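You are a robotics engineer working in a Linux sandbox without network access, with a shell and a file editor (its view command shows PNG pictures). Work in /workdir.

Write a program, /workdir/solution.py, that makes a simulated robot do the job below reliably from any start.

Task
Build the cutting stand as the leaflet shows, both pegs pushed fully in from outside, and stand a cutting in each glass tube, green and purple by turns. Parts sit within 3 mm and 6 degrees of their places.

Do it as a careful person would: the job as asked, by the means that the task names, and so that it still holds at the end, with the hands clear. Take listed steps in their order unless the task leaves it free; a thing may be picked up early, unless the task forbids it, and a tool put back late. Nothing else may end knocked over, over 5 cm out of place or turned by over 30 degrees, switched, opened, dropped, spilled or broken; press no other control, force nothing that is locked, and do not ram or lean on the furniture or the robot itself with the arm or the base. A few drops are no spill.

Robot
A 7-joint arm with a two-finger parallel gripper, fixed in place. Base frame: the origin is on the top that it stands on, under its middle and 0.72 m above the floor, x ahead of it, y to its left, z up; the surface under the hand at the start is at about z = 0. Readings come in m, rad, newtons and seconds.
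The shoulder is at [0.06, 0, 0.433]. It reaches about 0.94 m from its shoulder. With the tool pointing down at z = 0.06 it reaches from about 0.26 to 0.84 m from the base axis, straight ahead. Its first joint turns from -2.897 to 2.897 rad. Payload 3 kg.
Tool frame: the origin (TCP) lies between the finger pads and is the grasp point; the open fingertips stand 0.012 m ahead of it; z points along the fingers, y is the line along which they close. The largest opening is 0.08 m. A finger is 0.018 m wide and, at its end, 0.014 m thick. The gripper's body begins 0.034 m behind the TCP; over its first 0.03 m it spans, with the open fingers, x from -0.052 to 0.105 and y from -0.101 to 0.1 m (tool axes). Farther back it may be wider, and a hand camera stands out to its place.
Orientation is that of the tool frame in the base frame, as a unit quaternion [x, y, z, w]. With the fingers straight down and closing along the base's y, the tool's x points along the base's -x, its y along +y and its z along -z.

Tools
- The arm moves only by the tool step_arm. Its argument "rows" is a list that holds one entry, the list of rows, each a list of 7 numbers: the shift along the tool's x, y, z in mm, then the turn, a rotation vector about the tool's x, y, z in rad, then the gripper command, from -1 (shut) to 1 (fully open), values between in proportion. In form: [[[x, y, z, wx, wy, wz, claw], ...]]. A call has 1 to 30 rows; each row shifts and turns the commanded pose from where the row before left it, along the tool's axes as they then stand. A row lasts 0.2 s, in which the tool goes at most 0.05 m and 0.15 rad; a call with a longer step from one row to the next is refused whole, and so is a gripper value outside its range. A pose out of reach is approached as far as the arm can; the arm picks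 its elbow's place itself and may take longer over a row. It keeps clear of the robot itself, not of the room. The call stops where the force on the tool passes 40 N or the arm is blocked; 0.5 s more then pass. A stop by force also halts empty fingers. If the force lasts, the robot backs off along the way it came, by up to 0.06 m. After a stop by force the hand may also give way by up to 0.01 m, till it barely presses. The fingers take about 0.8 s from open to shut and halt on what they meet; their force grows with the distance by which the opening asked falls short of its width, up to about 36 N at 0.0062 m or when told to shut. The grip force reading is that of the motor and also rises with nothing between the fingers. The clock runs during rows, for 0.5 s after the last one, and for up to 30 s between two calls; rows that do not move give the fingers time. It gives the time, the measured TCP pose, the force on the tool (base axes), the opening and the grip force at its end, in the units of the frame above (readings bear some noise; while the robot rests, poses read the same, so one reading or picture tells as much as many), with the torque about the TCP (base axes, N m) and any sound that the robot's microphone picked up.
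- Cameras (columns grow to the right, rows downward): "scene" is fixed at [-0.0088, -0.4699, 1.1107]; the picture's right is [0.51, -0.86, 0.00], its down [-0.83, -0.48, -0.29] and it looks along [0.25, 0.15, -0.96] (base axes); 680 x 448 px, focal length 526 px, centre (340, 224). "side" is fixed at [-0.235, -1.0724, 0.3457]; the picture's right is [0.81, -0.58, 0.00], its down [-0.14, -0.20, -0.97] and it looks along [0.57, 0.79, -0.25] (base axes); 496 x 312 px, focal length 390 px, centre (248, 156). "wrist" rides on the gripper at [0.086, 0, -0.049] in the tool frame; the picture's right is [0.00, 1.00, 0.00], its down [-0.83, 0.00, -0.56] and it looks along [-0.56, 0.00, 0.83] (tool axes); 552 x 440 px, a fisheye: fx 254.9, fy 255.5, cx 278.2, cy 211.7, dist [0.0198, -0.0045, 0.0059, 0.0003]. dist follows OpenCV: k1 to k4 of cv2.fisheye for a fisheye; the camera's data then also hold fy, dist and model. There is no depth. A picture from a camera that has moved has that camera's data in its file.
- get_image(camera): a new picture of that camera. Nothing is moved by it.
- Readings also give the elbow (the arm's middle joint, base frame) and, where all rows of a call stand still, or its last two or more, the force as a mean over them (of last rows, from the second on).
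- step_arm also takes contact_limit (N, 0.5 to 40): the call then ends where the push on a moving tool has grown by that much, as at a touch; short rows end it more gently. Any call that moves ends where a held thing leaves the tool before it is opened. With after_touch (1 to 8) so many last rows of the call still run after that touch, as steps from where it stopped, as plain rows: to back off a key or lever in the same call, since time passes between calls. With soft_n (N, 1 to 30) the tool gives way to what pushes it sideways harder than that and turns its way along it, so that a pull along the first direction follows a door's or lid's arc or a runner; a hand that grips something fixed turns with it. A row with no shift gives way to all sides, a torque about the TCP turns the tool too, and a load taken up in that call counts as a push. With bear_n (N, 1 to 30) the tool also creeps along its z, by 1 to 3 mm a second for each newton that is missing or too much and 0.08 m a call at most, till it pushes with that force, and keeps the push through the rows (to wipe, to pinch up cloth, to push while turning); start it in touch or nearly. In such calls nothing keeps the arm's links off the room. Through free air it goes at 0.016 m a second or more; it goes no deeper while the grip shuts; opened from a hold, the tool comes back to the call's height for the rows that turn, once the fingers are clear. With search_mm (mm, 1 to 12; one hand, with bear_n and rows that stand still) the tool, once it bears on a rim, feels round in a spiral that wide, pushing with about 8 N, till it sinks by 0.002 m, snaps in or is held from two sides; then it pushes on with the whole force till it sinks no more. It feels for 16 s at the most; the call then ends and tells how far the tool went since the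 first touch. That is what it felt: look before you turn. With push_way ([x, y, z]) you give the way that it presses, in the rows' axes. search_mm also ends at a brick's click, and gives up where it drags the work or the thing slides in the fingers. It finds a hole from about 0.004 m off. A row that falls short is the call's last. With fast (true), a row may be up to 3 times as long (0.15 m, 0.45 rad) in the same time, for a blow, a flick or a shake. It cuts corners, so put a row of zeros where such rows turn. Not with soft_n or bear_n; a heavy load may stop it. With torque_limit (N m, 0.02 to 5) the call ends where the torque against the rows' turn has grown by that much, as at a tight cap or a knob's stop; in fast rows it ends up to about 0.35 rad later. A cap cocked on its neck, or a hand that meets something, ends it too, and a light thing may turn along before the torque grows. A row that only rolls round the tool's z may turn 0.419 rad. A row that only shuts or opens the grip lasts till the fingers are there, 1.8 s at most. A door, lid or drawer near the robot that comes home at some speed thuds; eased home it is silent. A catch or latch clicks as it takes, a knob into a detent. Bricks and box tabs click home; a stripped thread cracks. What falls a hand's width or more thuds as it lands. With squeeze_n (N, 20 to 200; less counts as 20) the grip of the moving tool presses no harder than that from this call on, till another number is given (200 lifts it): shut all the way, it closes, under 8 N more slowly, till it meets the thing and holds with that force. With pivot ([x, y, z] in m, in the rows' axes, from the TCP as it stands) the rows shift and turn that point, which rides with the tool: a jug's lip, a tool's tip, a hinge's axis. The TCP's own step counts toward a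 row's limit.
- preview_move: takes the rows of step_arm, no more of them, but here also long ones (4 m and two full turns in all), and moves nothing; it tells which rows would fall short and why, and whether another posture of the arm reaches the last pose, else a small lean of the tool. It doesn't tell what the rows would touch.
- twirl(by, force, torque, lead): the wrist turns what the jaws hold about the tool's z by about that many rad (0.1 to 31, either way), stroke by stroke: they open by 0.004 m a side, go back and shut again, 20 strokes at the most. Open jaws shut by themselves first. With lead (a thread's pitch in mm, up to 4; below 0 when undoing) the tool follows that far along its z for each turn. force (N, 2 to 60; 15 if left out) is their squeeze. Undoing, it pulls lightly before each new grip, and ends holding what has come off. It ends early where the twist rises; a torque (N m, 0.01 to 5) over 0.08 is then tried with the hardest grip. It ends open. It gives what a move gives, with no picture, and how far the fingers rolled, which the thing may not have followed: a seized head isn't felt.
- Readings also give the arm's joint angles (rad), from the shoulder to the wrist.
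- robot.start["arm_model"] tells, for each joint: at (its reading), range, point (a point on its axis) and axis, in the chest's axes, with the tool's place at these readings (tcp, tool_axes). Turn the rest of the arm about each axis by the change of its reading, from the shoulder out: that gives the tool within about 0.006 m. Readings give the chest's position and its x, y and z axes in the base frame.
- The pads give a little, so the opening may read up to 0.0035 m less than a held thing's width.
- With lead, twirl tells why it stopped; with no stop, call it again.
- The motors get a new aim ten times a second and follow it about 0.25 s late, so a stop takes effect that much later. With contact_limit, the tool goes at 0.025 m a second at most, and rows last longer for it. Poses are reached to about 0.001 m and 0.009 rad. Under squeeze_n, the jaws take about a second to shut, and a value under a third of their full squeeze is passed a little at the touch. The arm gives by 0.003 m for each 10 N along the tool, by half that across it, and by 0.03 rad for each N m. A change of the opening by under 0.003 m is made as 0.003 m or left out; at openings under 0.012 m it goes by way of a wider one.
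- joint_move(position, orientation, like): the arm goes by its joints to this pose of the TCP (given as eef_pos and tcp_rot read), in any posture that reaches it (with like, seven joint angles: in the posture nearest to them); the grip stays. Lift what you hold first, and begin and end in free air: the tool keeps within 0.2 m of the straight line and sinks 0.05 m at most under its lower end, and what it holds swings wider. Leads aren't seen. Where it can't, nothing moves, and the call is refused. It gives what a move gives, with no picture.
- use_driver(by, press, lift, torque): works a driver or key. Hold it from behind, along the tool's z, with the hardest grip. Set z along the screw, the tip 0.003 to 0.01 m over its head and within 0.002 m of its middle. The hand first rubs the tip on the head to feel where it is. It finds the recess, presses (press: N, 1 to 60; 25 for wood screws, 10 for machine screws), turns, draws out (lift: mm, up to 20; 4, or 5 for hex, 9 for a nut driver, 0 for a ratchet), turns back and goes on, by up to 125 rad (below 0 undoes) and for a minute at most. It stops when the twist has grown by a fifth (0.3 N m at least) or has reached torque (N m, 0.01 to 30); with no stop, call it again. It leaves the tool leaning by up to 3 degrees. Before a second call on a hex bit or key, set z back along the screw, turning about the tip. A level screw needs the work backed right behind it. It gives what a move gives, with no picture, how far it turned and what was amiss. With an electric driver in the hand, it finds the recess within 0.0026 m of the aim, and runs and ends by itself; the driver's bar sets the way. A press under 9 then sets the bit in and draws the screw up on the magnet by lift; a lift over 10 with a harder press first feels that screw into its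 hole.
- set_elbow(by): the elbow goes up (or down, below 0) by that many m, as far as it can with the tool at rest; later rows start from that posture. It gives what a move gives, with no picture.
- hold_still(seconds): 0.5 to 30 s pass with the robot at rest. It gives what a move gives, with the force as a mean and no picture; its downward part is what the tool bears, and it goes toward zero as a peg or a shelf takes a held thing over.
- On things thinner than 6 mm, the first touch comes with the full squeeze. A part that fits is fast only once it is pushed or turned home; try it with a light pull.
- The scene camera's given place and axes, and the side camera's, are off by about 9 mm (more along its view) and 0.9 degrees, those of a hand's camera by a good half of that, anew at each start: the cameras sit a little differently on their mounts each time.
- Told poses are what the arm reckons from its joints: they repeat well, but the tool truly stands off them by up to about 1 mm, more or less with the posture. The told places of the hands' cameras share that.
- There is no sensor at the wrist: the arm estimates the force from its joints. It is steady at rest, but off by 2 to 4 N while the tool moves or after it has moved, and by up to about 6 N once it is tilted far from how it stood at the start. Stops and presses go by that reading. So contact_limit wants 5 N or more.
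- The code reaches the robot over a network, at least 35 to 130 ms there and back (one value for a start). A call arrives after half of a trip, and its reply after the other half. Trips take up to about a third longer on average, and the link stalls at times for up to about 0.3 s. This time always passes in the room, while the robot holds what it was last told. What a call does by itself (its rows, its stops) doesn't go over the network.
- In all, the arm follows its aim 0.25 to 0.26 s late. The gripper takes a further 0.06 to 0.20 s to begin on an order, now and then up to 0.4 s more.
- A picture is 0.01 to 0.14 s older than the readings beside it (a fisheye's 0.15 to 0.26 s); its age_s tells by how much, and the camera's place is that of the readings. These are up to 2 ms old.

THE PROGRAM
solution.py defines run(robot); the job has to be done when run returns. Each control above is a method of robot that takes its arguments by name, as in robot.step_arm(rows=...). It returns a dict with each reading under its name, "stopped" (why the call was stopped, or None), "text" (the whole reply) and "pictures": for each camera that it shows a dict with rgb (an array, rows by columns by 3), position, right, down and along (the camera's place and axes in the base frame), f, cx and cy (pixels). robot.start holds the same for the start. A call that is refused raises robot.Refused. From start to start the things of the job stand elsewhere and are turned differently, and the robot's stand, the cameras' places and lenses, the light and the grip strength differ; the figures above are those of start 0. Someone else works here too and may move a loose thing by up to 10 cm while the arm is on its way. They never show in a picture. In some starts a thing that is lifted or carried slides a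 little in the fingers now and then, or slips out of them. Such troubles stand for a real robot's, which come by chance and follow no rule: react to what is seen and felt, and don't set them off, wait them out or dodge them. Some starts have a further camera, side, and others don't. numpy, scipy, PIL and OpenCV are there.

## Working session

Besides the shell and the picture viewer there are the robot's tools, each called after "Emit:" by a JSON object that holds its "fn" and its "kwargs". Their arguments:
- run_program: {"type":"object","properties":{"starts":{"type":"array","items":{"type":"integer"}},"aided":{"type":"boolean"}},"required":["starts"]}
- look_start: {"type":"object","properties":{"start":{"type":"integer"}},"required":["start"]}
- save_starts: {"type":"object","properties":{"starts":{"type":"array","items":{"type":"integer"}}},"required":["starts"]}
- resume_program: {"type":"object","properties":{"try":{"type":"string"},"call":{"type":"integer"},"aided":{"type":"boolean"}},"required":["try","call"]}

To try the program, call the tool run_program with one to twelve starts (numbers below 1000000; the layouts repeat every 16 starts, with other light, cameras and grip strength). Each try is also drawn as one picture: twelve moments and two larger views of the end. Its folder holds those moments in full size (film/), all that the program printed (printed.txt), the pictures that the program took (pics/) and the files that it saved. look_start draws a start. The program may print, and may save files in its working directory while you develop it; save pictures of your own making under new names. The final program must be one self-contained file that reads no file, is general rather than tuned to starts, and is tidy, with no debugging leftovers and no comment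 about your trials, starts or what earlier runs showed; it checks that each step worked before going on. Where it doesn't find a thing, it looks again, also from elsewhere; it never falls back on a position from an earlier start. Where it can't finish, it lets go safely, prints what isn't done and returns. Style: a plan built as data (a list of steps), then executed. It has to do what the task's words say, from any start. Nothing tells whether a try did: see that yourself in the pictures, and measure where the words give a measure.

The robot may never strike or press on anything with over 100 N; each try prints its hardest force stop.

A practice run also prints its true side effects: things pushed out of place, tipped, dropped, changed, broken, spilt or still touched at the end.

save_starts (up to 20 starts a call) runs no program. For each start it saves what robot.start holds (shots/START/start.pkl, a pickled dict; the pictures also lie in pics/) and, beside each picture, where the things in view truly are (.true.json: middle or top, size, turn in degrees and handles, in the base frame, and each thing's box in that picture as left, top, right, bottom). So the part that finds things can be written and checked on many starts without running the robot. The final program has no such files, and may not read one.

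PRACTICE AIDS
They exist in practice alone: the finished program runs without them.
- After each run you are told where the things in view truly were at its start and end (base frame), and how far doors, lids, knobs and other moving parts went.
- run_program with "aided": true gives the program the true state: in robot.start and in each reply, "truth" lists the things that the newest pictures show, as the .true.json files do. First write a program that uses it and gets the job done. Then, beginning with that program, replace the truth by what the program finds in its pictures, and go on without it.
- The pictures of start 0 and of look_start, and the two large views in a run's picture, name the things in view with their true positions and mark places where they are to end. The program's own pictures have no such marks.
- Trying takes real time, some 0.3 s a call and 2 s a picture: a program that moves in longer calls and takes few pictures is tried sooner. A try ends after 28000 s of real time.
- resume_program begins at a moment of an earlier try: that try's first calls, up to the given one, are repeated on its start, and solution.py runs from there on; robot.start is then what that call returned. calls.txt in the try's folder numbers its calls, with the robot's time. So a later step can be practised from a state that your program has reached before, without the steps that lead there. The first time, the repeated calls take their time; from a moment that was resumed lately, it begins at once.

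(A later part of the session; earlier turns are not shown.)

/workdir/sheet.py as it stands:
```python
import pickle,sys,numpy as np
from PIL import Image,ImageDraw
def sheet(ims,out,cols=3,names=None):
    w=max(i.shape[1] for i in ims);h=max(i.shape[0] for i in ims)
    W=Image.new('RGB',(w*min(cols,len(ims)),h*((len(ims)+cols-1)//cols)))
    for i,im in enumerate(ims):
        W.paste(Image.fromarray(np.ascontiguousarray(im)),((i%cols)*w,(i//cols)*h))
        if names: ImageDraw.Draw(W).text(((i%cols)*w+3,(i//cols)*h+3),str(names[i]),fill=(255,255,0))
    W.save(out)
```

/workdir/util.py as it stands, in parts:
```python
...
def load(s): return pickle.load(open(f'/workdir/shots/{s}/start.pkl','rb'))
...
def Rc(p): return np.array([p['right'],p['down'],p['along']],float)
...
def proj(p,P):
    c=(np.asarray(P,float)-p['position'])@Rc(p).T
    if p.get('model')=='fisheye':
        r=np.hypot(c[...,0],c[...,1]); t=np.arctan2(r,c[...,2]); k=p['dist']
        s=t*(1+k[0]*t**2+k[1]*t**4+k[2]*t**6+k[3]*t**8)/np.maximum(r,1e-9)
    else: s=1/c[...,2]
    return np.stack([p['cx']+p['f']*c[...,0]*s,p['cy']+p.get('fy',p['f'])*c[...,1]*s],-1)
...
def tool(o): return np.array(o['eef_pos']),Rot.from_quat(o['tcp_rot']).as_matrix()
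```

View /workdir/v/a.png

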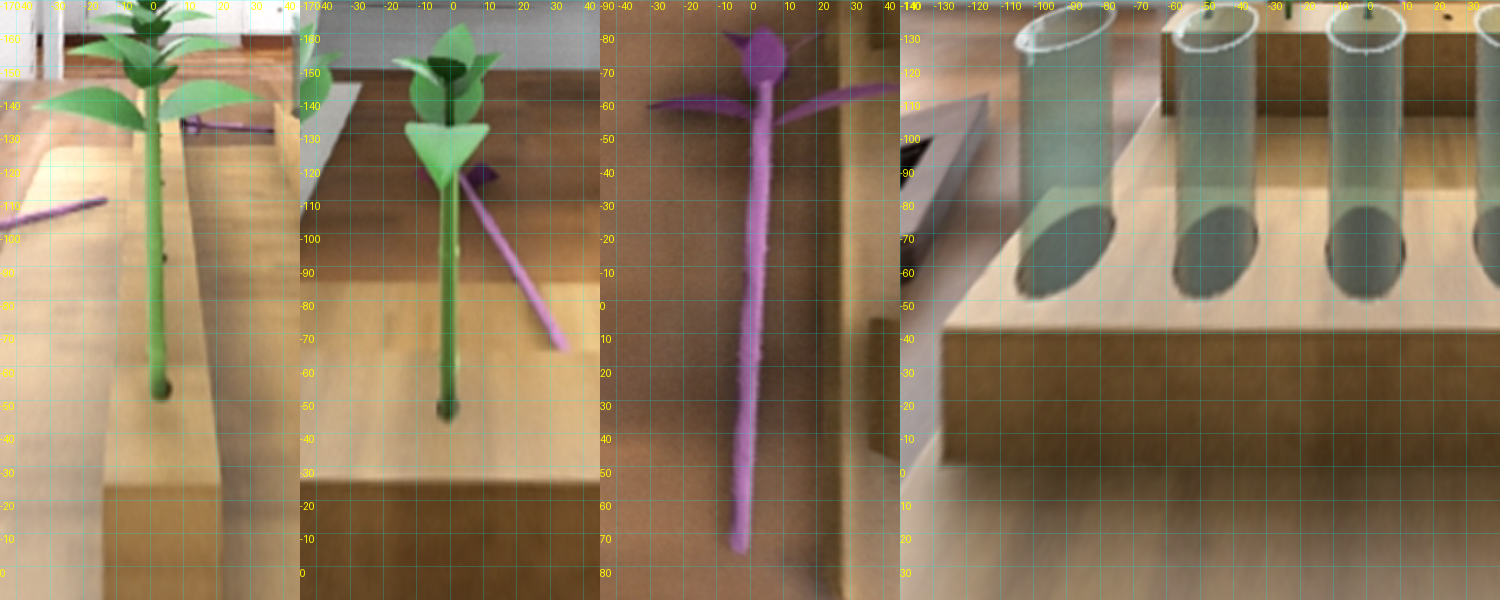

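View /workdir/v/b.png

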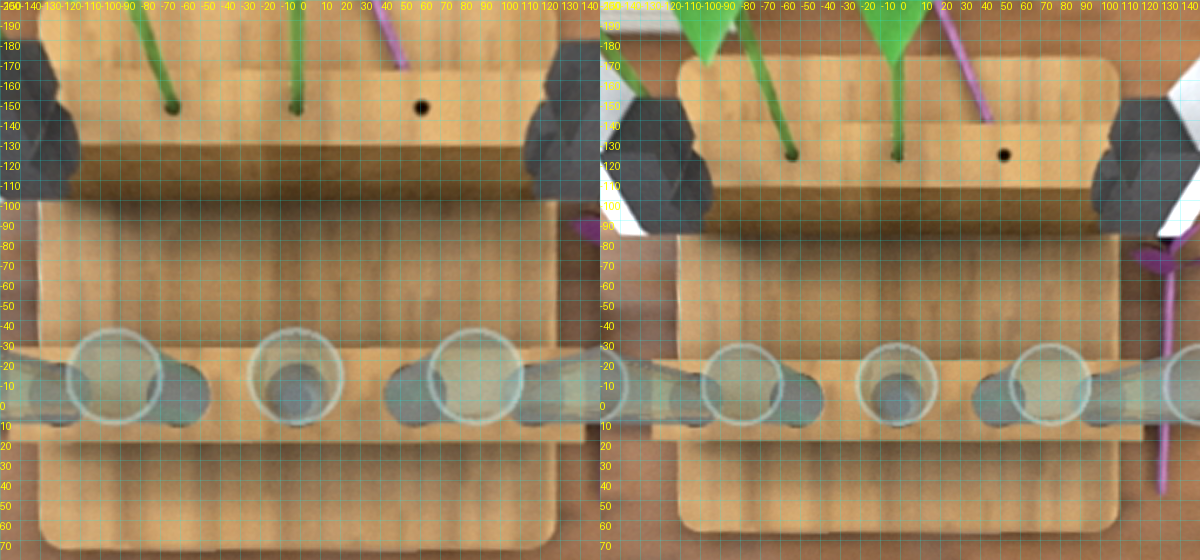

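```bash
cd /workdir; python3 -c "
from util import *
np.set_printoptions(precision=5,suppress=True,linewidth=160)
A=[];b=[];Ms=[]
Ls=[pickle.load(open(f'runs/{r}/log.pkl','rb')) for r in ('003_start7','004_start0')]
t=np.radians(34.2); CR=np.array([[0,1,0],[-np.cos(t),0,-np.sin(t)],[-np.sin(t),0,np.cos(t)]])
for k,L in enumerate(Ls):
  for l in L:
    c=l['pic']
    if 'dist' not in c: continue
    p,R=tool(l['obs']); R2=Rc(c).T@CR
    Z=np.zeros((3,6));Z[:,3*k:3*k+3]=np.eye(3); A.append(np.hstack([R2,Z])); b.append(c['position']-p); Ms.append(Rc(c)@R)
A=np.vstack(A);b=np.concatenate(b);x=np.linalg.lstsq(A,b,rcond=None)[0];print(x,(A@x-b).reshape(-1,3).std(0))
M=np.mean(Ms,0);print(M,np.degrees(np.arctan2(-M[2,0],M[2,2])))
"
mkdir -p src; cat > src/00_head.py <<'EOF'
"""Builds the cutting stand, fills it with glass tubes and stands a cutting in each tube."""
import itertools

import cv2
import numpy as np
from scipy.spatial.transform import Rotation

MM = 1e-3
DEG = np.pi / 180
EX, EY, EZ = np.eye(3)


class Trouble(Exception):
    """A step didn't work out; it may be tried again."""


# ---------------------------------------------------------------- poses (4 x 4, metres)

def unit(v):
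    v = np.asarray(v, float)
    return v / np.maximum(np.linalg.norm(v, axis=-1, keepdims=True), 1e-12)


def pose(position=(0, 0, 0), turn=(0, 0, 0)):
    """The pose with this position and this rotation vector; both may be stacks."""
    position, turn = np.broadcast_arrays(np.asarray(position, float), np.asarray(turn, float))
    T = np.zeros(position.shape[:-1] + (4, 4))
    T[..., :3, :3] = Rotation.from_rotvec(turn.reshape(-1, 3).copy()).as_matrix().reshape(turn.shape + (3,))
    T[..., :3, 3] = position
    T[..., 3, 3] = 1
    return T


def frame(position, z, x):
    """The pose whose z axis is z and whose x axis is as near to x as can be."""
    z = unit(z)
    x = unit(x - z * np.dot(x, z))
    T = np.eye(4)
    T[:3] = np.column_stack([x, np.cross(z, x), z, position])
    return T


def inv(T):
    return np.linalg.inv(T)


def moved(T, shift):
    """The pose T, shifted in the base's axes."""
    T = T.copy()
    T[..., :3, 3] += shift
    return T


def carry(T, points):
    return np.asarray(points) @ T[:3, :3].T + T[:3, 3]


def twist(T):
    """Shift and rotation vector of a pose, as six numbers."""
    return np.concatenate([T[:3, 3], Rotation.from_matrix(T[:3, :3]).as_rotvec()])


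def gap(A, B):
    """Distance and angle between two poses."""
    d = twist(inv(A) @ B)
    return np.linalg.norm(d[:3]), np.linalg.norm(d[3:])


def blend(A, B, share):
    d = twist(inv(A) @ B)
    return A @ pose(np.multiply.outer(share, d[:3]), np.multiply.outer(share, d[3:]))


def heading(angle):
    return np.array([np.cos(angle), np.sin(angle), 0.0])


def yaw_of(T):
    return np.arctan2(T[1, 0], T[0, 0])


def steps(reach, step):
    """Offsets from -reach to reach, the small ones first."""
    count = int(round(reach / step))
    return np.array(sorted(np.arange(-count, count + 1) * step, key=abs))
EOF
cat > src/10_shapes.py <<'EOF'


# ---------------------------------------------------------------- shapes of the things

class Shape:
    """Solid blocks, and the edges that show in a picture. Sizes are given in mm."""

    SAMPLES = np.linspace(-0.4, 0.4, 5)

    def __init__(self, piece=7.0):
        self.piece = piece
        self.points = np.zeros((0, 5, 3))
        self.outward = np.zeros((0, 3))
        self.blocks, self.bores, self.rods = [], [], []

    def _add(self, points, outward):
        self.points = np.concatenate([self.points, points * MM])
        self.outward = np.concatenate([self.outward, np.broadcast_to(unit(outward), (len(points), 3))])

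    def _shares(self, length, least=1):
        count = max(least, int(round(length / self.piece)))
        return (np.arange(count)[:, None] + 0.5 + self.SAMPLES) / count

    def line(self, a, b, outward):
        a, b = np.array(a, float), np.array(b, float)
        trim = unit(b - a) * min(1.0, 0.1 * np.linalg.norm(b - a))
        a, b = a + trim, b - trim
        self._add(a + self._shares(np.linalg.norm(b - a))[..., None] * (b - a), outward)
        return self

    def ring(self, centre, radius, radial, axial):
        """A circle round z; its edge faces outward by these shares of the radius and of z."""
        angle = 2 * np.pi * self._shares(2 * np.pi * radius, 8)
        spoke = np.stack([np.cos(angle), np.sin(angle), 0 * angle], -1)
        self._add(np.array(centre) + radius * spoke, radial * spoke[:, 2] + axial * EZ)
        return self

    def oblong(self, centre, half, axis, radial, axial):
        """A rectangle square to an axis."""
        axes = np.eye(3)
        for i, j in itertools.permutations([k for k in range(3) if k != axis]):
            for side in (-1, 1):
                middle = np.array(centre) + side * half[i] * axes[i]
                self.line(middle - half[j] * axes[j], middle + half[j] * axes[j],
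                          radial * side * axes[i] + axial * axes[axis])
        return self

    def solid(self, low, high):
        low, high = np.array(low) * MM, np.array(high) * MM
        self.blocks.append(np.concatenate([(low + high) / 2, (high - low) / 2]))
        return self

    def box(self, low, high, foot=True):
        """A block with its edges; foot tells whether the lower ones are among them."""
        low, high = np.array(low, float), np.array(high, float)
        centre, half = (low + high) / 2, (high - low) / 2
        for side in (1, -1) if foot else (1,):
            self.oblong(centre + side * half[2] * EZ, half, 2, 1, side)
        for sx, sy in itertools.product((-1, 1), repeat=2):
            corner = centre + half * [sx, sy, 0]
            self.line(corner - half[2] * EZ, corner + half[2] * EZ, [sx, sy, 0])
        return self.solid(low, high)

    def bore(self, centre, half, axis, is_round, sides=(-1, 1)):
        """A hole in the last block."""
        centre = np.array(centre, float)
        for side in sides:
            mouth = centre + side * half[axis] * np.eye(3)[axis]
            if is_round:
                self.ring(mouth, half[0], -1, side)
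            else:
                self.oblong(mouth, half, axis, -1, side)
        self.bores.append((len(self.blocks) - 1, centre * MM, np.array(half) * MM, is_round))
        return self

    def rod(self, a, b, radius):
        """A cylinder, of which the two outlines show."""
        a, b = np.array(a, float), np.array(b, float)
        spine = a + self._shares(np.linalg.norm(b - a))[..., None] * (b - a)
        self.rods.append((spine * MM, unit(b - a), radius * MM))
        return self

    def edges(self, eye):
        """Pieces of edge, five points each, and their outward directions, for an eye at this place."""
        points, outward = [self.points], [self.outward]
        for spine, axis, radius in self.rods:
            away = eye - spine[0, 0]
            away = away - axis * (away @ axis)
            share = min(radius / np.linalg.norm(away), 0.99)
            for side in (-1, 1):
                normal = share * unit(away) + side * np.sqrt(1 - share ** 2) * np.cross(axis, unit(away))
                points.append(spine + radius * normal)
                outward.append(np.tile(normal, (len(spine), 1)))
        return np.concatenate(points), np.concatenate(outward)

    def hides(self, eye, points):
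        """Which points lie behind the blocks for an eye at this place."""
        hidden = np.zeros(len(points), bool)
        ray = points - eye
        ray[np.abs(ray) < 1e-9] = 1e-9
        for index, block in enumerate(self.blocks):
            a, b = (block[:3] - block[3:] - eye) / ray, (block[:3] + block[3:] - eye) / ray
            near, far = np.minimum(a, b).max(1).clip(0), np.maximum(a, b).min(1).clip(None, 1)
            hit = near < far
            if not hit.any():
                continue
            passage = eye + np.stack([near, far])[..., None] * ray
            for owner, centre, half, is_round in self.bores:
                if owner == index:
                    off = np.abs(passage - centre) / (half + 1e-5)
                    inside = off.max(-1) < 1
                    if is_round:
                        inside &= np.hypot(off[..., 0], off[..., 1]) < 1
                    hit &= ~inside.all(0)
            hidden |= hit
        return hidden


HOLES = np.arange(-2, 3) * 40.0     # mm along the stand
END_AT = 118.0
BASE_TOP, CUP_DEPTH = 22.0, 3.0
TENON, LOW_SEAT, TOP_SEAT, END_TOP, PEG_HEIGHT = 18.0, 23.0, 66.0, 101.0, 84.0
RAIL_THICK = 10.0
TUBE_LENGTH, TUBE_RADIUS = 115.0, 12.0
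STEM_LENGTH, STEM_RADIUS, LEAF_AT = 157.0, 2.5, 128.0
SHEET = 8.0                         # the tray and the board are this thick


def base_shape():
    """Origin in the middle of the top, x along it."""
    s = Shape().box([-138, -42, -BASE_TOP], [138, 42, 0], foot=False)
    for x in (-END_AT, END_AT):
        s.bore([x, 0, -10], [6.5, 15.5, 10], 2, False, sides=(1,))
    for x in HOLES:
        s.bore([x, 0, -CUP_DEPTH / 2], [13.3, 13.3, CUP_DEPTH / 2], 2, True, sides=(1,))
    return s


def rail_shape(slot):
    """Origin in the middle of the rail, x along it."""
    half = RAIL_THICK / 2
    s = Shape().box([-138, -28, -half], [138, 28, half])
    for x in (-END_AT, END_AT):
        s.bore([x, 0, 0], [6.5, slot / 2, half], 2, False)
    for x in HOLES:
        s.bore([x, 0, 0], [13, 13, half], 2, True)
    return s


def end_shape():
    """Origin between the shoulders that rest on the base, x through the thickness, z up."""
    s = Shape(5.0)
    profile = [(0, -TENON), (15, -TENON), (15, 0), (26, 0), (26, LOW_SEAT), (20, LOW_SEAT), (20, TOP_SEAT),
               (13.5, TOP_SEAT), (13.5, END_TOP - 2.5), (11, END_TOP), (0, END_TOP)]
    for side in (-1, 1):
        corners = np.array([(0, side * y, z) for y, z in profile])
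        normals = side * np.cross(unit(np.diff(corners, axis=0)), EX)
        for a, b, normal in zip(corners, corners[1:], normals):
            for face in (-1, 1):
                s.line(a + 6 * face * EX, b + 6 * face * EX, normal + face * EX)
        for corner, before, after in zip(corners[1:], normals, normals[1:]):
            s.line(corner - 6 * EX, corner + 6 * EX, before + after)
    for width, low, high in ((15, -TENON, 0), (26, 0, LOW_SEAT), (20, LOW_SEAT, TOP_SEAT),
                             (11, END_TOP - 2.5, END_TOP), (13.5, TOP_SEAT, END_TOP - 2.5)):
        s.solid([-6, -width, low], [6, width, high])
    return s.bore([0, 0, PEG_HEIGHT], [6, 4.6, 4.6], 0, False)


def peg_shape():
    """Origin where the shaft leaves the head, x along the shaft."""
    s = Shape(4.0).box([-16, -7, -7], [0, 7, 7]).rod([1, 0, 0], [20, 0, 0], 4)
    s.line([24, -2, 0], [24, 2, 0], EX).line([24, 0, -2], [24, 0, 2], EX)
    return s.solid([0, -2.8, -2.8], [23.5, 2.8, 2.8])


def tube_shape():
    """Origin in the middle of the bottom, z up."""
    s = Shape().rod([0, 0, 3], [0, 0, TUBE_LENGTH - 3], TUBE_RADIUS)
    s.ring([0, 0, TUBE_LENGTH], TUBE_RADIUS, 1, 1).ring([0, 0, 0], TUBE_RADIUS, 1, -1)
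    return s.solid([-TUBE_RADIUS, -TUBE_RADIUS, 0], [TUBE_RADIUS, TUBE_RADIUS, TUBE_LENGTH])


def cutting_shape():
    """Origin at the cut end, z along the stem, y along the wide pair of leaves."""
    s = Shape().solid([-STEM_RADIUS, -STEM_RADIUS, 0], [STEM_RADIUS, STEM_RADIUS, LEAF_AT])
    s.solid([-12, -34, LEAF_AT], [12, 34, LEAF_AT + 14])
    return s.solid([-16, -14, LEAF_AT + 14], [16, 14, STEM_LENGTH])


def board_shape():
    """Origin on the table under the middle of the tube rack, x along it, y towards the cuttings' rack."""
    s = Shape(10.0).solid([-130, -75, 0], [130, 205, SHEET])
    s.line([-118, -75, SHEET], [118, -75, SHEET], [0, -1, 1]).line([-118, 205, SHEET], [118, 205, SHEET], [0, 1, 1])
    for side in (-1, 1):
        s.line([130 * side, -63, SHEET], [130 * side, 193, SHEET], [side, 0, 1])
    s.box([-125, 102, SHEET], [125, 132, 58]).box([-125, -20, SHEET], [125, 20, 48])
    for x in np.arange(-2, 3) * 50.0:
        s.bore([x, 0, 28], [13, 13, 20], 2, True, sides=(1,))
    return s


def tray_shape():
    """Origin on the table under the lower rail's place, x along the rails."""
    s = Shape(10.0).solid([-128, -122, 0], [128, 122, SHEET])
    s.line([-116, -122, SHEET], [116, -122, SHEET], [0, -1, 1]).line([-116, 122, SHEET], [116, 122, SHEET], [0, 1, 1])
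    for side in (-1, 1):
        s.line([128 * side, -110, SHEET], [128 * side, 110, SHEET], [side, 0, 1])
    return s.box([-34, -105, SHEET], [122, -75, 24])


def hand_shape(opening):
    """The fingers, the body with its box and camera, and the flange, in the tool's axes."""
    s, y = Shape(), opening / MM / 2
    for inner, outer, low, high in ((0, 14, -6, 12), (7, 22, -18, -4), (12, 27, -36, -16)):
        s.solid([-9.5, y + inner, low], [9.5, y + outer, high]).solid([-9.5, -y - outer, low], [9.5, -y - inner, high])
    s.solid([-23, -103, -60], [23, 103, -34]).solid([-32, -105, -125], [32, 105, -60])
    s.solid([-53, -18, -84], [-23, 18, -37]).solid([68, -17, -88], [110, 17, -38])
    s.solid([28, -7, -102], [80, 7, -68])
    return s.solid([-75, -75, -152], [45, 45, -108])


class Body:
    """A thing with its pose: in the base frame, or in the tool's while it is held."""

    def __init__(self, name, shape, T=None):
        self.name, self.shape, self.T = name, shape, T
        self.held = False
        self.glass = False

    def at(self, tool):
        return tool @ self.T if self.held else self.T
EOF
cat > src/20_vision.py <<'EOF'


# ---------------------------------------------------------------- pictures

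CAMERA = pose([0.086, 0, -0.0493]) @ pose(turn=-34.2 * DEG * EY) @ pose(turn=90 * DEG * EZ)


class Mount:
    """How a camera truly sits, as against what is told of it."""

    def __init__(self):
        self.T = np.eye(4)


class View:
    """One picture, with its camera's pose and lens."""

    def __init__(self, picture, mount, opening=None):
        self.rgb = np.asarray(picture["rgb"])[..., :3].astype(np.float32)
        self.told = frame(picture["position"], picture["along"], np.asarray(picture["right"], float))
        self.mount = mount
        self.focal = np.array([picture["f"], picture.get("fy", picture["f"])], float)
        self.centre = np.array([picture["cx"], picture["cy"]], float)
        self.dist = picture["dist"] if picture.get("model") == "fisheye" else None
        self.size = np.array(self.rgb.shape[1::-1])
        self.tool, self.hand = None, None
        if opening is not None:
            self.tool = self.told @ inv(CAMERA)
            self.hand = Body("hand", hand_shape(opening), self.tool)

    @property
    def T(self):
        return self.told @ self.mount.T

    def _bend(self, angle):
        return 1 + sum(k * angle ** (2 * i + 2) for i, k in enumerate(self.dist))

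    def project(self, points):
        T = self.T
        c = (points - T[:3, 3]) @ T[:3, :3]
        if self.dist is None:
            return self.centre + self.focal * c[..., :2] / np.maximum(c[..., 2:], 1e-6)
        off = np.maximum(np.hypot(c[..., :1], c[..., 1:2]), 1e-9)
        angle = np.arctan2(off, c[..., 2:])
        return self.centre + self.focal * c[..., :2] * (angle * self._bend(np.minimum(angle, 1.3)) / off)

    def rays(self, pixels):
        """Directions in the base frame."""
        p = (np.asarray(pixels, float) - self.centre) / self.focal
        if self.dist is None:
            return unit(np.concatenate([p, np.ones_like(p[..., :1])], -1)) @ self.T[:3, :3].T
        off = np.maximum(np.linalg.norm(p, axis=-1, keepdims=True), 1e-9)
        angle = off
        for _ in range(6):
            angle = off / self._bend(np.minimum(angle, 1.3))
        return np.concatenate([p * np.sin(angle) / off, np.cos(angle)], -1) @ self.T[:3, :3].T

    def on_level(self, pixels, height):
        rays, eye = self.rays(pixels), self.T[:3, 3]
        return eye + rays * ((height - eye[2]) / np.minimum(rays[..., 2:], -1e-3))

    def inside(self, pixels, border=4):
        ok = ((pixels > border) & (pixels < self.size - 1 - border)).all(-1)
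        if self.dist is not None:
            ok &= np.linalg.norm(pixels - self.centre, axis=-1) < self.size[0] / 2 - 6 - border
        return ok

    def shows(self, points, bodies):
        """Which points are in the picture and not behind the hand or one of these bodies."""
        seen = self.inside(self.project(points))
        eye = self.T[:3, 3]
        for body in list(bodies) + ([self.hand] if self.hand else []):
            if not body.glass and seen.any():
                back = inv(body.at(self.tool))
                seen[seen] = ~body.shape.hides(carry(back, eye), carry(back, points[seen]))
        return seen

    def edges(self, body, others):
        """The pieces of a body's edges that should show, in its own axes."""
        T = body.at(self.tool)
        points, outward = body.shape.edges(carry(inv(T), self.T[:3, 3]))
        probes = carry(T, points[:, ::2] + 0.4 * MM * outward[:, None])
        seen = self.shows(probes.reshape(-1, 3), [body] + [b for b in others if b is not body])
        seen = seen.reshape(-1, 3).all(1)
        pixels = self.project(carry(T, points[:, [0, -1]]))
        return points[seen & (np.linalg.norm(pixels[:, 1] - pixels[:, 0], axis=-1) > 1.2)]


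def sample(image, pixels):
    flat = pixels.reshape(-1, 2).astype(np.float32)
    padded = np.resize(flat, (-(-len(flat) // 1024), 1024, 2))
    values = cv2.remap(image, padded, None, cv2.INTER_LINEAR, borderMode=cv2.BORDER_REPLICATE)
    return values.reshape(padded.shape[0] * 1024, -1)[:len(flat)].reshape(pixels.shape[:-1] + (-1,))


def edge_map(rgb, blur):
    """Edges as doubled-angle vectors of a length up to one, whichever side is the brighter."""
    smooth = cv2.GaussianBlur(rgb, (0, 0), 0.7)
    gx, gy = (cv2.Sobel(smooth, cv2.CV_32F, dx, 1 - dx, scale=1 / 8) for dx in (1, 0))
    xx, yy, xy = (gx * gx).sum(-1), (gy * gy).sum(-1), (gx * gy).sum(-1)
    faint = 1.5 + 0.035 * cv2.GaussianBlur(smooth.mean(-1), (0, 0), 3)
    power = np.maximum(xx + yy, 0.8 * cv2.dilate(xx + yy, np.ones((3, 3), np.uint8)))
    field = np.dstack([xx - yy, 2 * xy]) / (power + faint ** 2)[..., None]
    return cv2.GaussianBlur(field, (0, 0), blur) if blur else field


def doubled(tangent):
    """The doubled-angle vector of the normal to this direction."""
    t = unit(tangent)
    return np.stack([t[..., 1] ** 2 - t[..., 0] ** 2, -2 * t[..., 0] * t[..., 1]], -1)


def sweep(body, poses, views, others, blur=1.0):
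    """How well each of these poses, all near to the body's own, matches the edges in the views."""
    total, count = np.zeros(len(poses)), 0
    for view in views:
        pieces = view.edges(body, others)
        pieces = pieces[::1 + len(pieces) // 160]
        if not len(pieces):
            continue
        ends = view.project(carry(body.at(view.tool), pieces[:, [0, -1]]))
        stack = view.tool @ poses if body.held else poses
        pixels = view.project(np.einsum("hij,nj->hni", stack[:, :3, :3], pieces[:, 2]) + stack[:, None, :3, 3])
        match = (sample(edge_map(view.rgb, blur), pixels) * doubled(ends[:, 1] - ends[:, 0])).sum(-1)
        total += (match * view.inside(pixels)).sum(1)
        count += len(pieces)
    return total / max(count, 1)


def find_edges(view, points, reach):
    """Looks across each piece of edge; gives its normal, and the offsets and strengths of the best steps."""
    pixels = view.project(points)
    normal = unit(np.gradient(pixels, axis=1))[..., ::-1] * [-1, 1]
    offsets = np.arange(-reach - 1.5, reach + 1.6, 0.5)
    profile = sample(view.rgb, pixels[:, :, None] + offsets[:, None] * normal[:, :, None]).mean(1)
    profile = (profile[:, :-2] + 2 * profile[:, 1:-1] + profile[:, 2:]) / 4
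    slope = np.linalg.norm(profile[:, 2:] - profile[:, :-2], axis=-1)
    slope /= 1.5 + 0.035 * profile.mean((1, 2))[:, None]
    left, middle, right = slope[:, :-2], slope[:, 1:-1], slope[:, 2:]
    peak = np.where((middle > left) & (middle >= right), middle, 0)
    where = offsets[3:-3] + 0.25 * (left - right) / np.minimum(left - 2 * middle + right, -1e-6)
    best = np.argsort(-peak, 1)[:, :3]
    peak, where = np.take_along_axis(peak, best, 1), np.take_along_axis(where, best, 1)
    strength = peak ** 2 / (1 + peak ** 2) * np.sqrt(peak / np.maximum(peak[:, :1], 1e-6))
    return normal[:, 2], np.where(peak > 0, where, 0), strength


def crowded(view, points):
    """Pieces that lie so close beside another that the two blur into one."""
    pixels = view.project(points[:, [0, 2, 4]])
    along, length = unit(pixels[:, 2] - pixels[:, 0]), np.linalg.norm(pixels[:, 2] - pixels[:, 0], axis=-1)
    apart = pixels[None, :, 1] - pixels[:, None, 1]
    across = np.abs(apart[..., 0] * along[:, None, 1] - apart[..., 1] * along[:, None, 0])
    beside = np.abs((apart * along[:, None]).sum(-1)) < 0.7 * length[:, None]
    return (beside & (np.abs(along @ along.T) > 0.9) & (across > 0.6) & (across < 2.8)).any(1)


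def fit(views, free, others=(), mount=None, reach=(6, 3, 2)):
    """Moves bodies till their edges lie on those in the views.

    free lists (body, expected pose, spread), the spread as six numbers in the body's own axes; mount is such a
    triple for the camera's mount. Gives for each body the share of its edges that were found, and their number.
    """
    unknowns = list(free) + ([mount] if mount else [])
    bodies = [body for body, _, _ in free]
    blockers = bodies + [b for b in others if b not in bodies]
    stiffness = np.concatenate([np.asarray(spread, float) ** -2 for _, _, spread in unknowns])
    found = {body: (0.0, 0) for body in bodies}
    for width in reach:
        rows, offsets, strengths, owners = [], [], [], []
        for view, (index, body) in itertools.product(views, enumerate(bodies)):
            pieces = view.edges(body, blockers)
            if not len(pieces):
                continue
            T = body.at(view.tool)
            points = carry(T, pieces)
            normal, where, strength = find_edges(view, points, width)
            middle = points[:, 2]
            pull = ((view.project(middle[:, None] + 1e-5 * np.eye(3)) - view.project(middle)[:, None])
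                    * normal[:, None]).sum(-1) / 1e-5
            J = np.zeros((len(pieces), len(stiffness)))
            own = pull @ T[:3, :3]
            J[:, 6 * index:6 * index + 6] = np.hstack([own, np.cross(pieces[:, 2], own)])
            if mount and view.mount is mount[0]:
                own = pull @ view.T[:3, :3]
                J[:, -6:] = -np.hstack([own, np.cross(carry(inv(view.T), middle), own)])
            trust = np.where(crowded(view, points), 0.15, 1.0)
            rows.append(J)
            offsets.append(where)
            strengths.append(np.column_stack([strength, trust]))
            owners.append(np.full(len(pieces), index))
        if not rows:
            break
        J, offsets, strengths, owners = (np.concatenate(a) for a in (rows, offsets, strengths, owners))
        strengths, trust = strengths[:, :3], strengths[:, 3]
        astray = np.concatenate([twist(inv(expected) @ thing.T) for thing, expected, _ in unknowns])
        change = np.zeros(len(stiffness))
        for scale in np.geomspace(max(width / 2, 0.6), max(width / 6, 0.5), 6):
            miss = offsets - (J @ change)[:, None]
            vote = strengths / (1 + (miss / scale) ** 2) ** 2
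            pick = vote.argmax(1)[:, None]
            weight = trust * np.take_along_axis(vote, pick, 1)[:, 0] / max(scale, 0.7) ** 2
            aim = np.take_along_axis(offsets, pick, 1)[:, 0]
            change = np.linalg.solve((J.T * weight) @ J + np.diag(stiffness), J.T @ (weight * aim) - stiffness * astray)
        for index, (thing, _, _) in enumerate(unknowns):
            thing.T = thing.T @ pose(*change[6 * index:6 * index + 6].reshape(2, 3))
        hit = (strengths * (np.abs(offsets - (J @ change)[:, None]) < 1.0)).max(1)
        for index, body in enumerate(bodies):
            mine = trust * (owners == index)
            found[body] = (float(mine @ hit / max(mine.sum(), 1)), int(mine.sum()))
    return found


def spread(shift, turn):
    """Six numbers from shifts in mm and turns in degrees, each one number or three."""
    return np.concatenate([np.broadcast_to(shift, 3) * MM, np.broadcast_to(turn, 3) * DEG])
EOF
cat > dev.py <<'EOF'
import glob,pickle,sys,json,time
_src=''.join(open(f).read() for f in sorted(glob.glob('/workdir/src/*.py')))
exec(compile(_src,'solution_dev','exec'))
from sheet import sheet
from PIL import Image
np.set_printoptions(precision=3,suppress=True,linewidth=170)
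def draw(view,bodies,others=(),zoom=2,gain=1.0,flip=True,crop=None):
    im=cv2.resize(np.clip(view.rgb*gain,0,255).astype(np.uint8),None,fx=zoom,fy=zoom,interpolation=cv2.INTER_CUBIC)
    for b in bodies:
        P=view.edges(b,list(bodies)+list(others))
        if not len(P): continue
        uv=(view.project(carry(b.at(view.tool),P))+.5)*zoom-.5
        for u in uv[:,2]: cv2.circle(im,tuple(int(x*16) for x in u),12 if zoom>1 else 6,(0,255,0) if not b.held else (255,0,0),-1,cv2.LINE_AA,4)
    if crop is not None: im=im[crop[1]*zoom:crop[3]*zoom,crop[0]*zoom:crop[2]*zoom]
    return im[::-1,::-1] if flip and view.dist is not None else im
def P(x,y,z,yaw): return pose([x,y,z],[0,0,yaw*DEG])
def show(T): return np.concatenate([T[:3,3]*1000,Rotation.from_matrix(T[:3,:3]).as_euler('xyz',degrees=True)]).round(2)
EOF
cat > t1.py <<'EOF'
from dev import *
L=pickle.load(open('runs/003_start7/log.pkl','rb'))
m=Mount(); x=np.load('cal7.npy'); m.T=pose(x[:3],x[3:])
V=[View(l['pic'],m,l['obs']['width']) for l in L[3:22]]
B=[Body('base',base_shape(),P(0.346,0.054,0.022,-139)),Body('low',rail_shape(41),P(0.621,0.264,0.02,-47)),Body('top',rail_shape(28),P(0.685,0.323,0.02,-47)),
 Body('end',end_shape(),P(0.613,0.14,0.026,-137)),Body('end',end_shape(),P(0.559,0.199,0.026,-137)),
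 Body('peg',peg_shape(),P(0.48-.003,0.286-.003,0.015,43)),Body('peg',peg_shape(),P(0.511-.003,0.253-.003,0.015,43)),Body('tray',tray_shape(),P(0.621,0.264,0,-47))]
t=time.time()
f=fit(V,[(b,b.T,spread([5,5,2],[.5,.5,3])) for b in B],mount=(m,np.eye(4),spread(10,1)),reach=(6,4,3,2,2))
print(time.time()-t,twist(m.T)*1000)
for b in B: print(b.name,show(b.T),f[b])
pickle.dump((m.T,[b.T for b in B]),open('fit7.pkl','wb'))
sheet([draw(V[i],B,zoom=2,crop=(70,0,490,330)) for i in (0,6,10,13)],'v/a.png',2)
for i,v in enumerate(V):
    mm=Mount(); mm.T=m.T.copy(); v.mount=mm
    keep=[b.T.copy() for b in B]
    f=fit([v],[(b,b.T,spread(.01,.001)) for b in B],mount=(mm,m.T,spread(3,1)),reach=(3,2,2))
    print(i,twist(inv(m.T)@mm.T)*1000,[round(f[b][0],2) for b in B])
EOF
python3 t1.py
```

```text
[ 0.08601  0.      -0.04894 -0.00071 -0.00065  0.00059 -0.00047 -0.0007   0.00062] [0.00011 0.00012 0.00014]
[[-0.00011  1.00001 -0.0004 ]
 [-0.82684 -0.00032 -0.56244]
 [-0.56244  0.00027  0.82683]] 34.22483532937011
0.2926626205444336 [  1.475   4.2   -11.718  -5.558  -9.276  -5.114]
base [ 346.   54.   22.    0.    0. -139.] (0.0, 0)
low [621. 264.  20.   0.   0. -47.] (0.0, 0)
top [685. 323.  20.   0.   0. -47.] (0.0, 0)
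end [ 613.  140.   26.    0.    0. -137.] (0.0, 0)
end [ 559.  199.   26.    0.    0. -137.] (0.0, 0)
peg [477. 283.  15.   0.   0.  43.] (0.0, 0)
peg [508. 250.  15.   0.   0.  43.] (0.0, 0)
tray [621. 264.   0.   0.   0. -47.] (0.0, 0)
0 [-0. -0.  0. -0. -0. -0.] [0.0, 0.0, 0.0, 0.0, 0.0, 0.0, 0.0, 0.0]
1 [-0. -0.  0. -0. -0. -0.] [0.0, 0.0, 0.0, 0.0, 0.0, 0.0, 0.0, 0.0]
2 [-0. -0.  0. -0. -0. -0.] [0.0, 0.0, 0.0, 0.0, 0.0, 0.0, 0.0, 0.0]
3 [-0. -0.  0. -0. -0. -0.] [0.0, 0.0, 0.0, 0.0, 0.0, 0.0, 0.0, 0.0]
4 [-0. -0.  0. -0. -0. -0.] [0.0, 0.0, 0.0, 0.0, 0.0, 0.0, 0.0, 0.0]
5 [-0. -0.  0. -0. -0. -0.] [0.0, 0.0, 0.0, 0.0, 0.0, 0.0, 0.0, 0.0]
6 [-0. -0.  0. -0. -0. -0.] [0.0, 0.0, 0.0, 0.0, 0.0, 0.0, 0.0, 0.0]
7 [-0. -0.  0. -0. -0. -0.] [0.0, 0.0, 0.0, 0.0, 0.0, 0.0, 0.0, 0.0]
8 [-0. -0.  0. -0. -0. -0.] [0.0, 0.0, 0.0, 0.0, 0.0, 0.0, 0.0, 0.0]
9 [-0. -0.  0. -0. -0. -0.] [0.0, 0.0, 0.0, 0.0, 0.0, 0.0, 0.0, 0.0]
10 [-0. -0.  0. -0. -0. -0.] [0.0, 0.0, 0.0, 0.0, 0.0, 0.0, 0.0, 0.0]
11 [-0. -0.  0. -0. -0. -0.] [0.0, 0.0, 0.0, 0.0, 0.0, 0.0, 0.0, 0.0]
12 [-0. -0.  0. -0. -0. -0.] [0.0, 0.0, 0.0, 0.0, 0.0, 0.0, 0.0, 0.0]
13 [-0. -0.  0. -0. -0. -0.] [0.0, 0.0, 0.0, 0.0, 0.0, 0.0, 0.0, 0.0]
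14 [-0. -0.  0. -0. -0. -0.] [0.0, 0.0, 0.0, 0.0, 0.0, 0.0, 0.0, 0.0]
15 [-0. -0.  0. -0. -0. -0.] [0.0, 0.0, 0.0, 0.0, 0.0, 0.0, 0.0, 0.0]
16 [-0. -0.  0. -0. -0. -0.] [0.0, 0.0, 0.0, 0.0, 0.0, 0.0, 0.0, 0.0]
17 [-0. -0.  0. -0. -0. -0.] [0.0, 0.0, 0.0, 0.0, 0.0, 0.0, 0.0, 0.0]
18 [-0. -0.  0. -0. -0. -0.] [0.0, 0.0, 0.0, 0.0, 0.0, 0.0, 0.0, 0.0]
```

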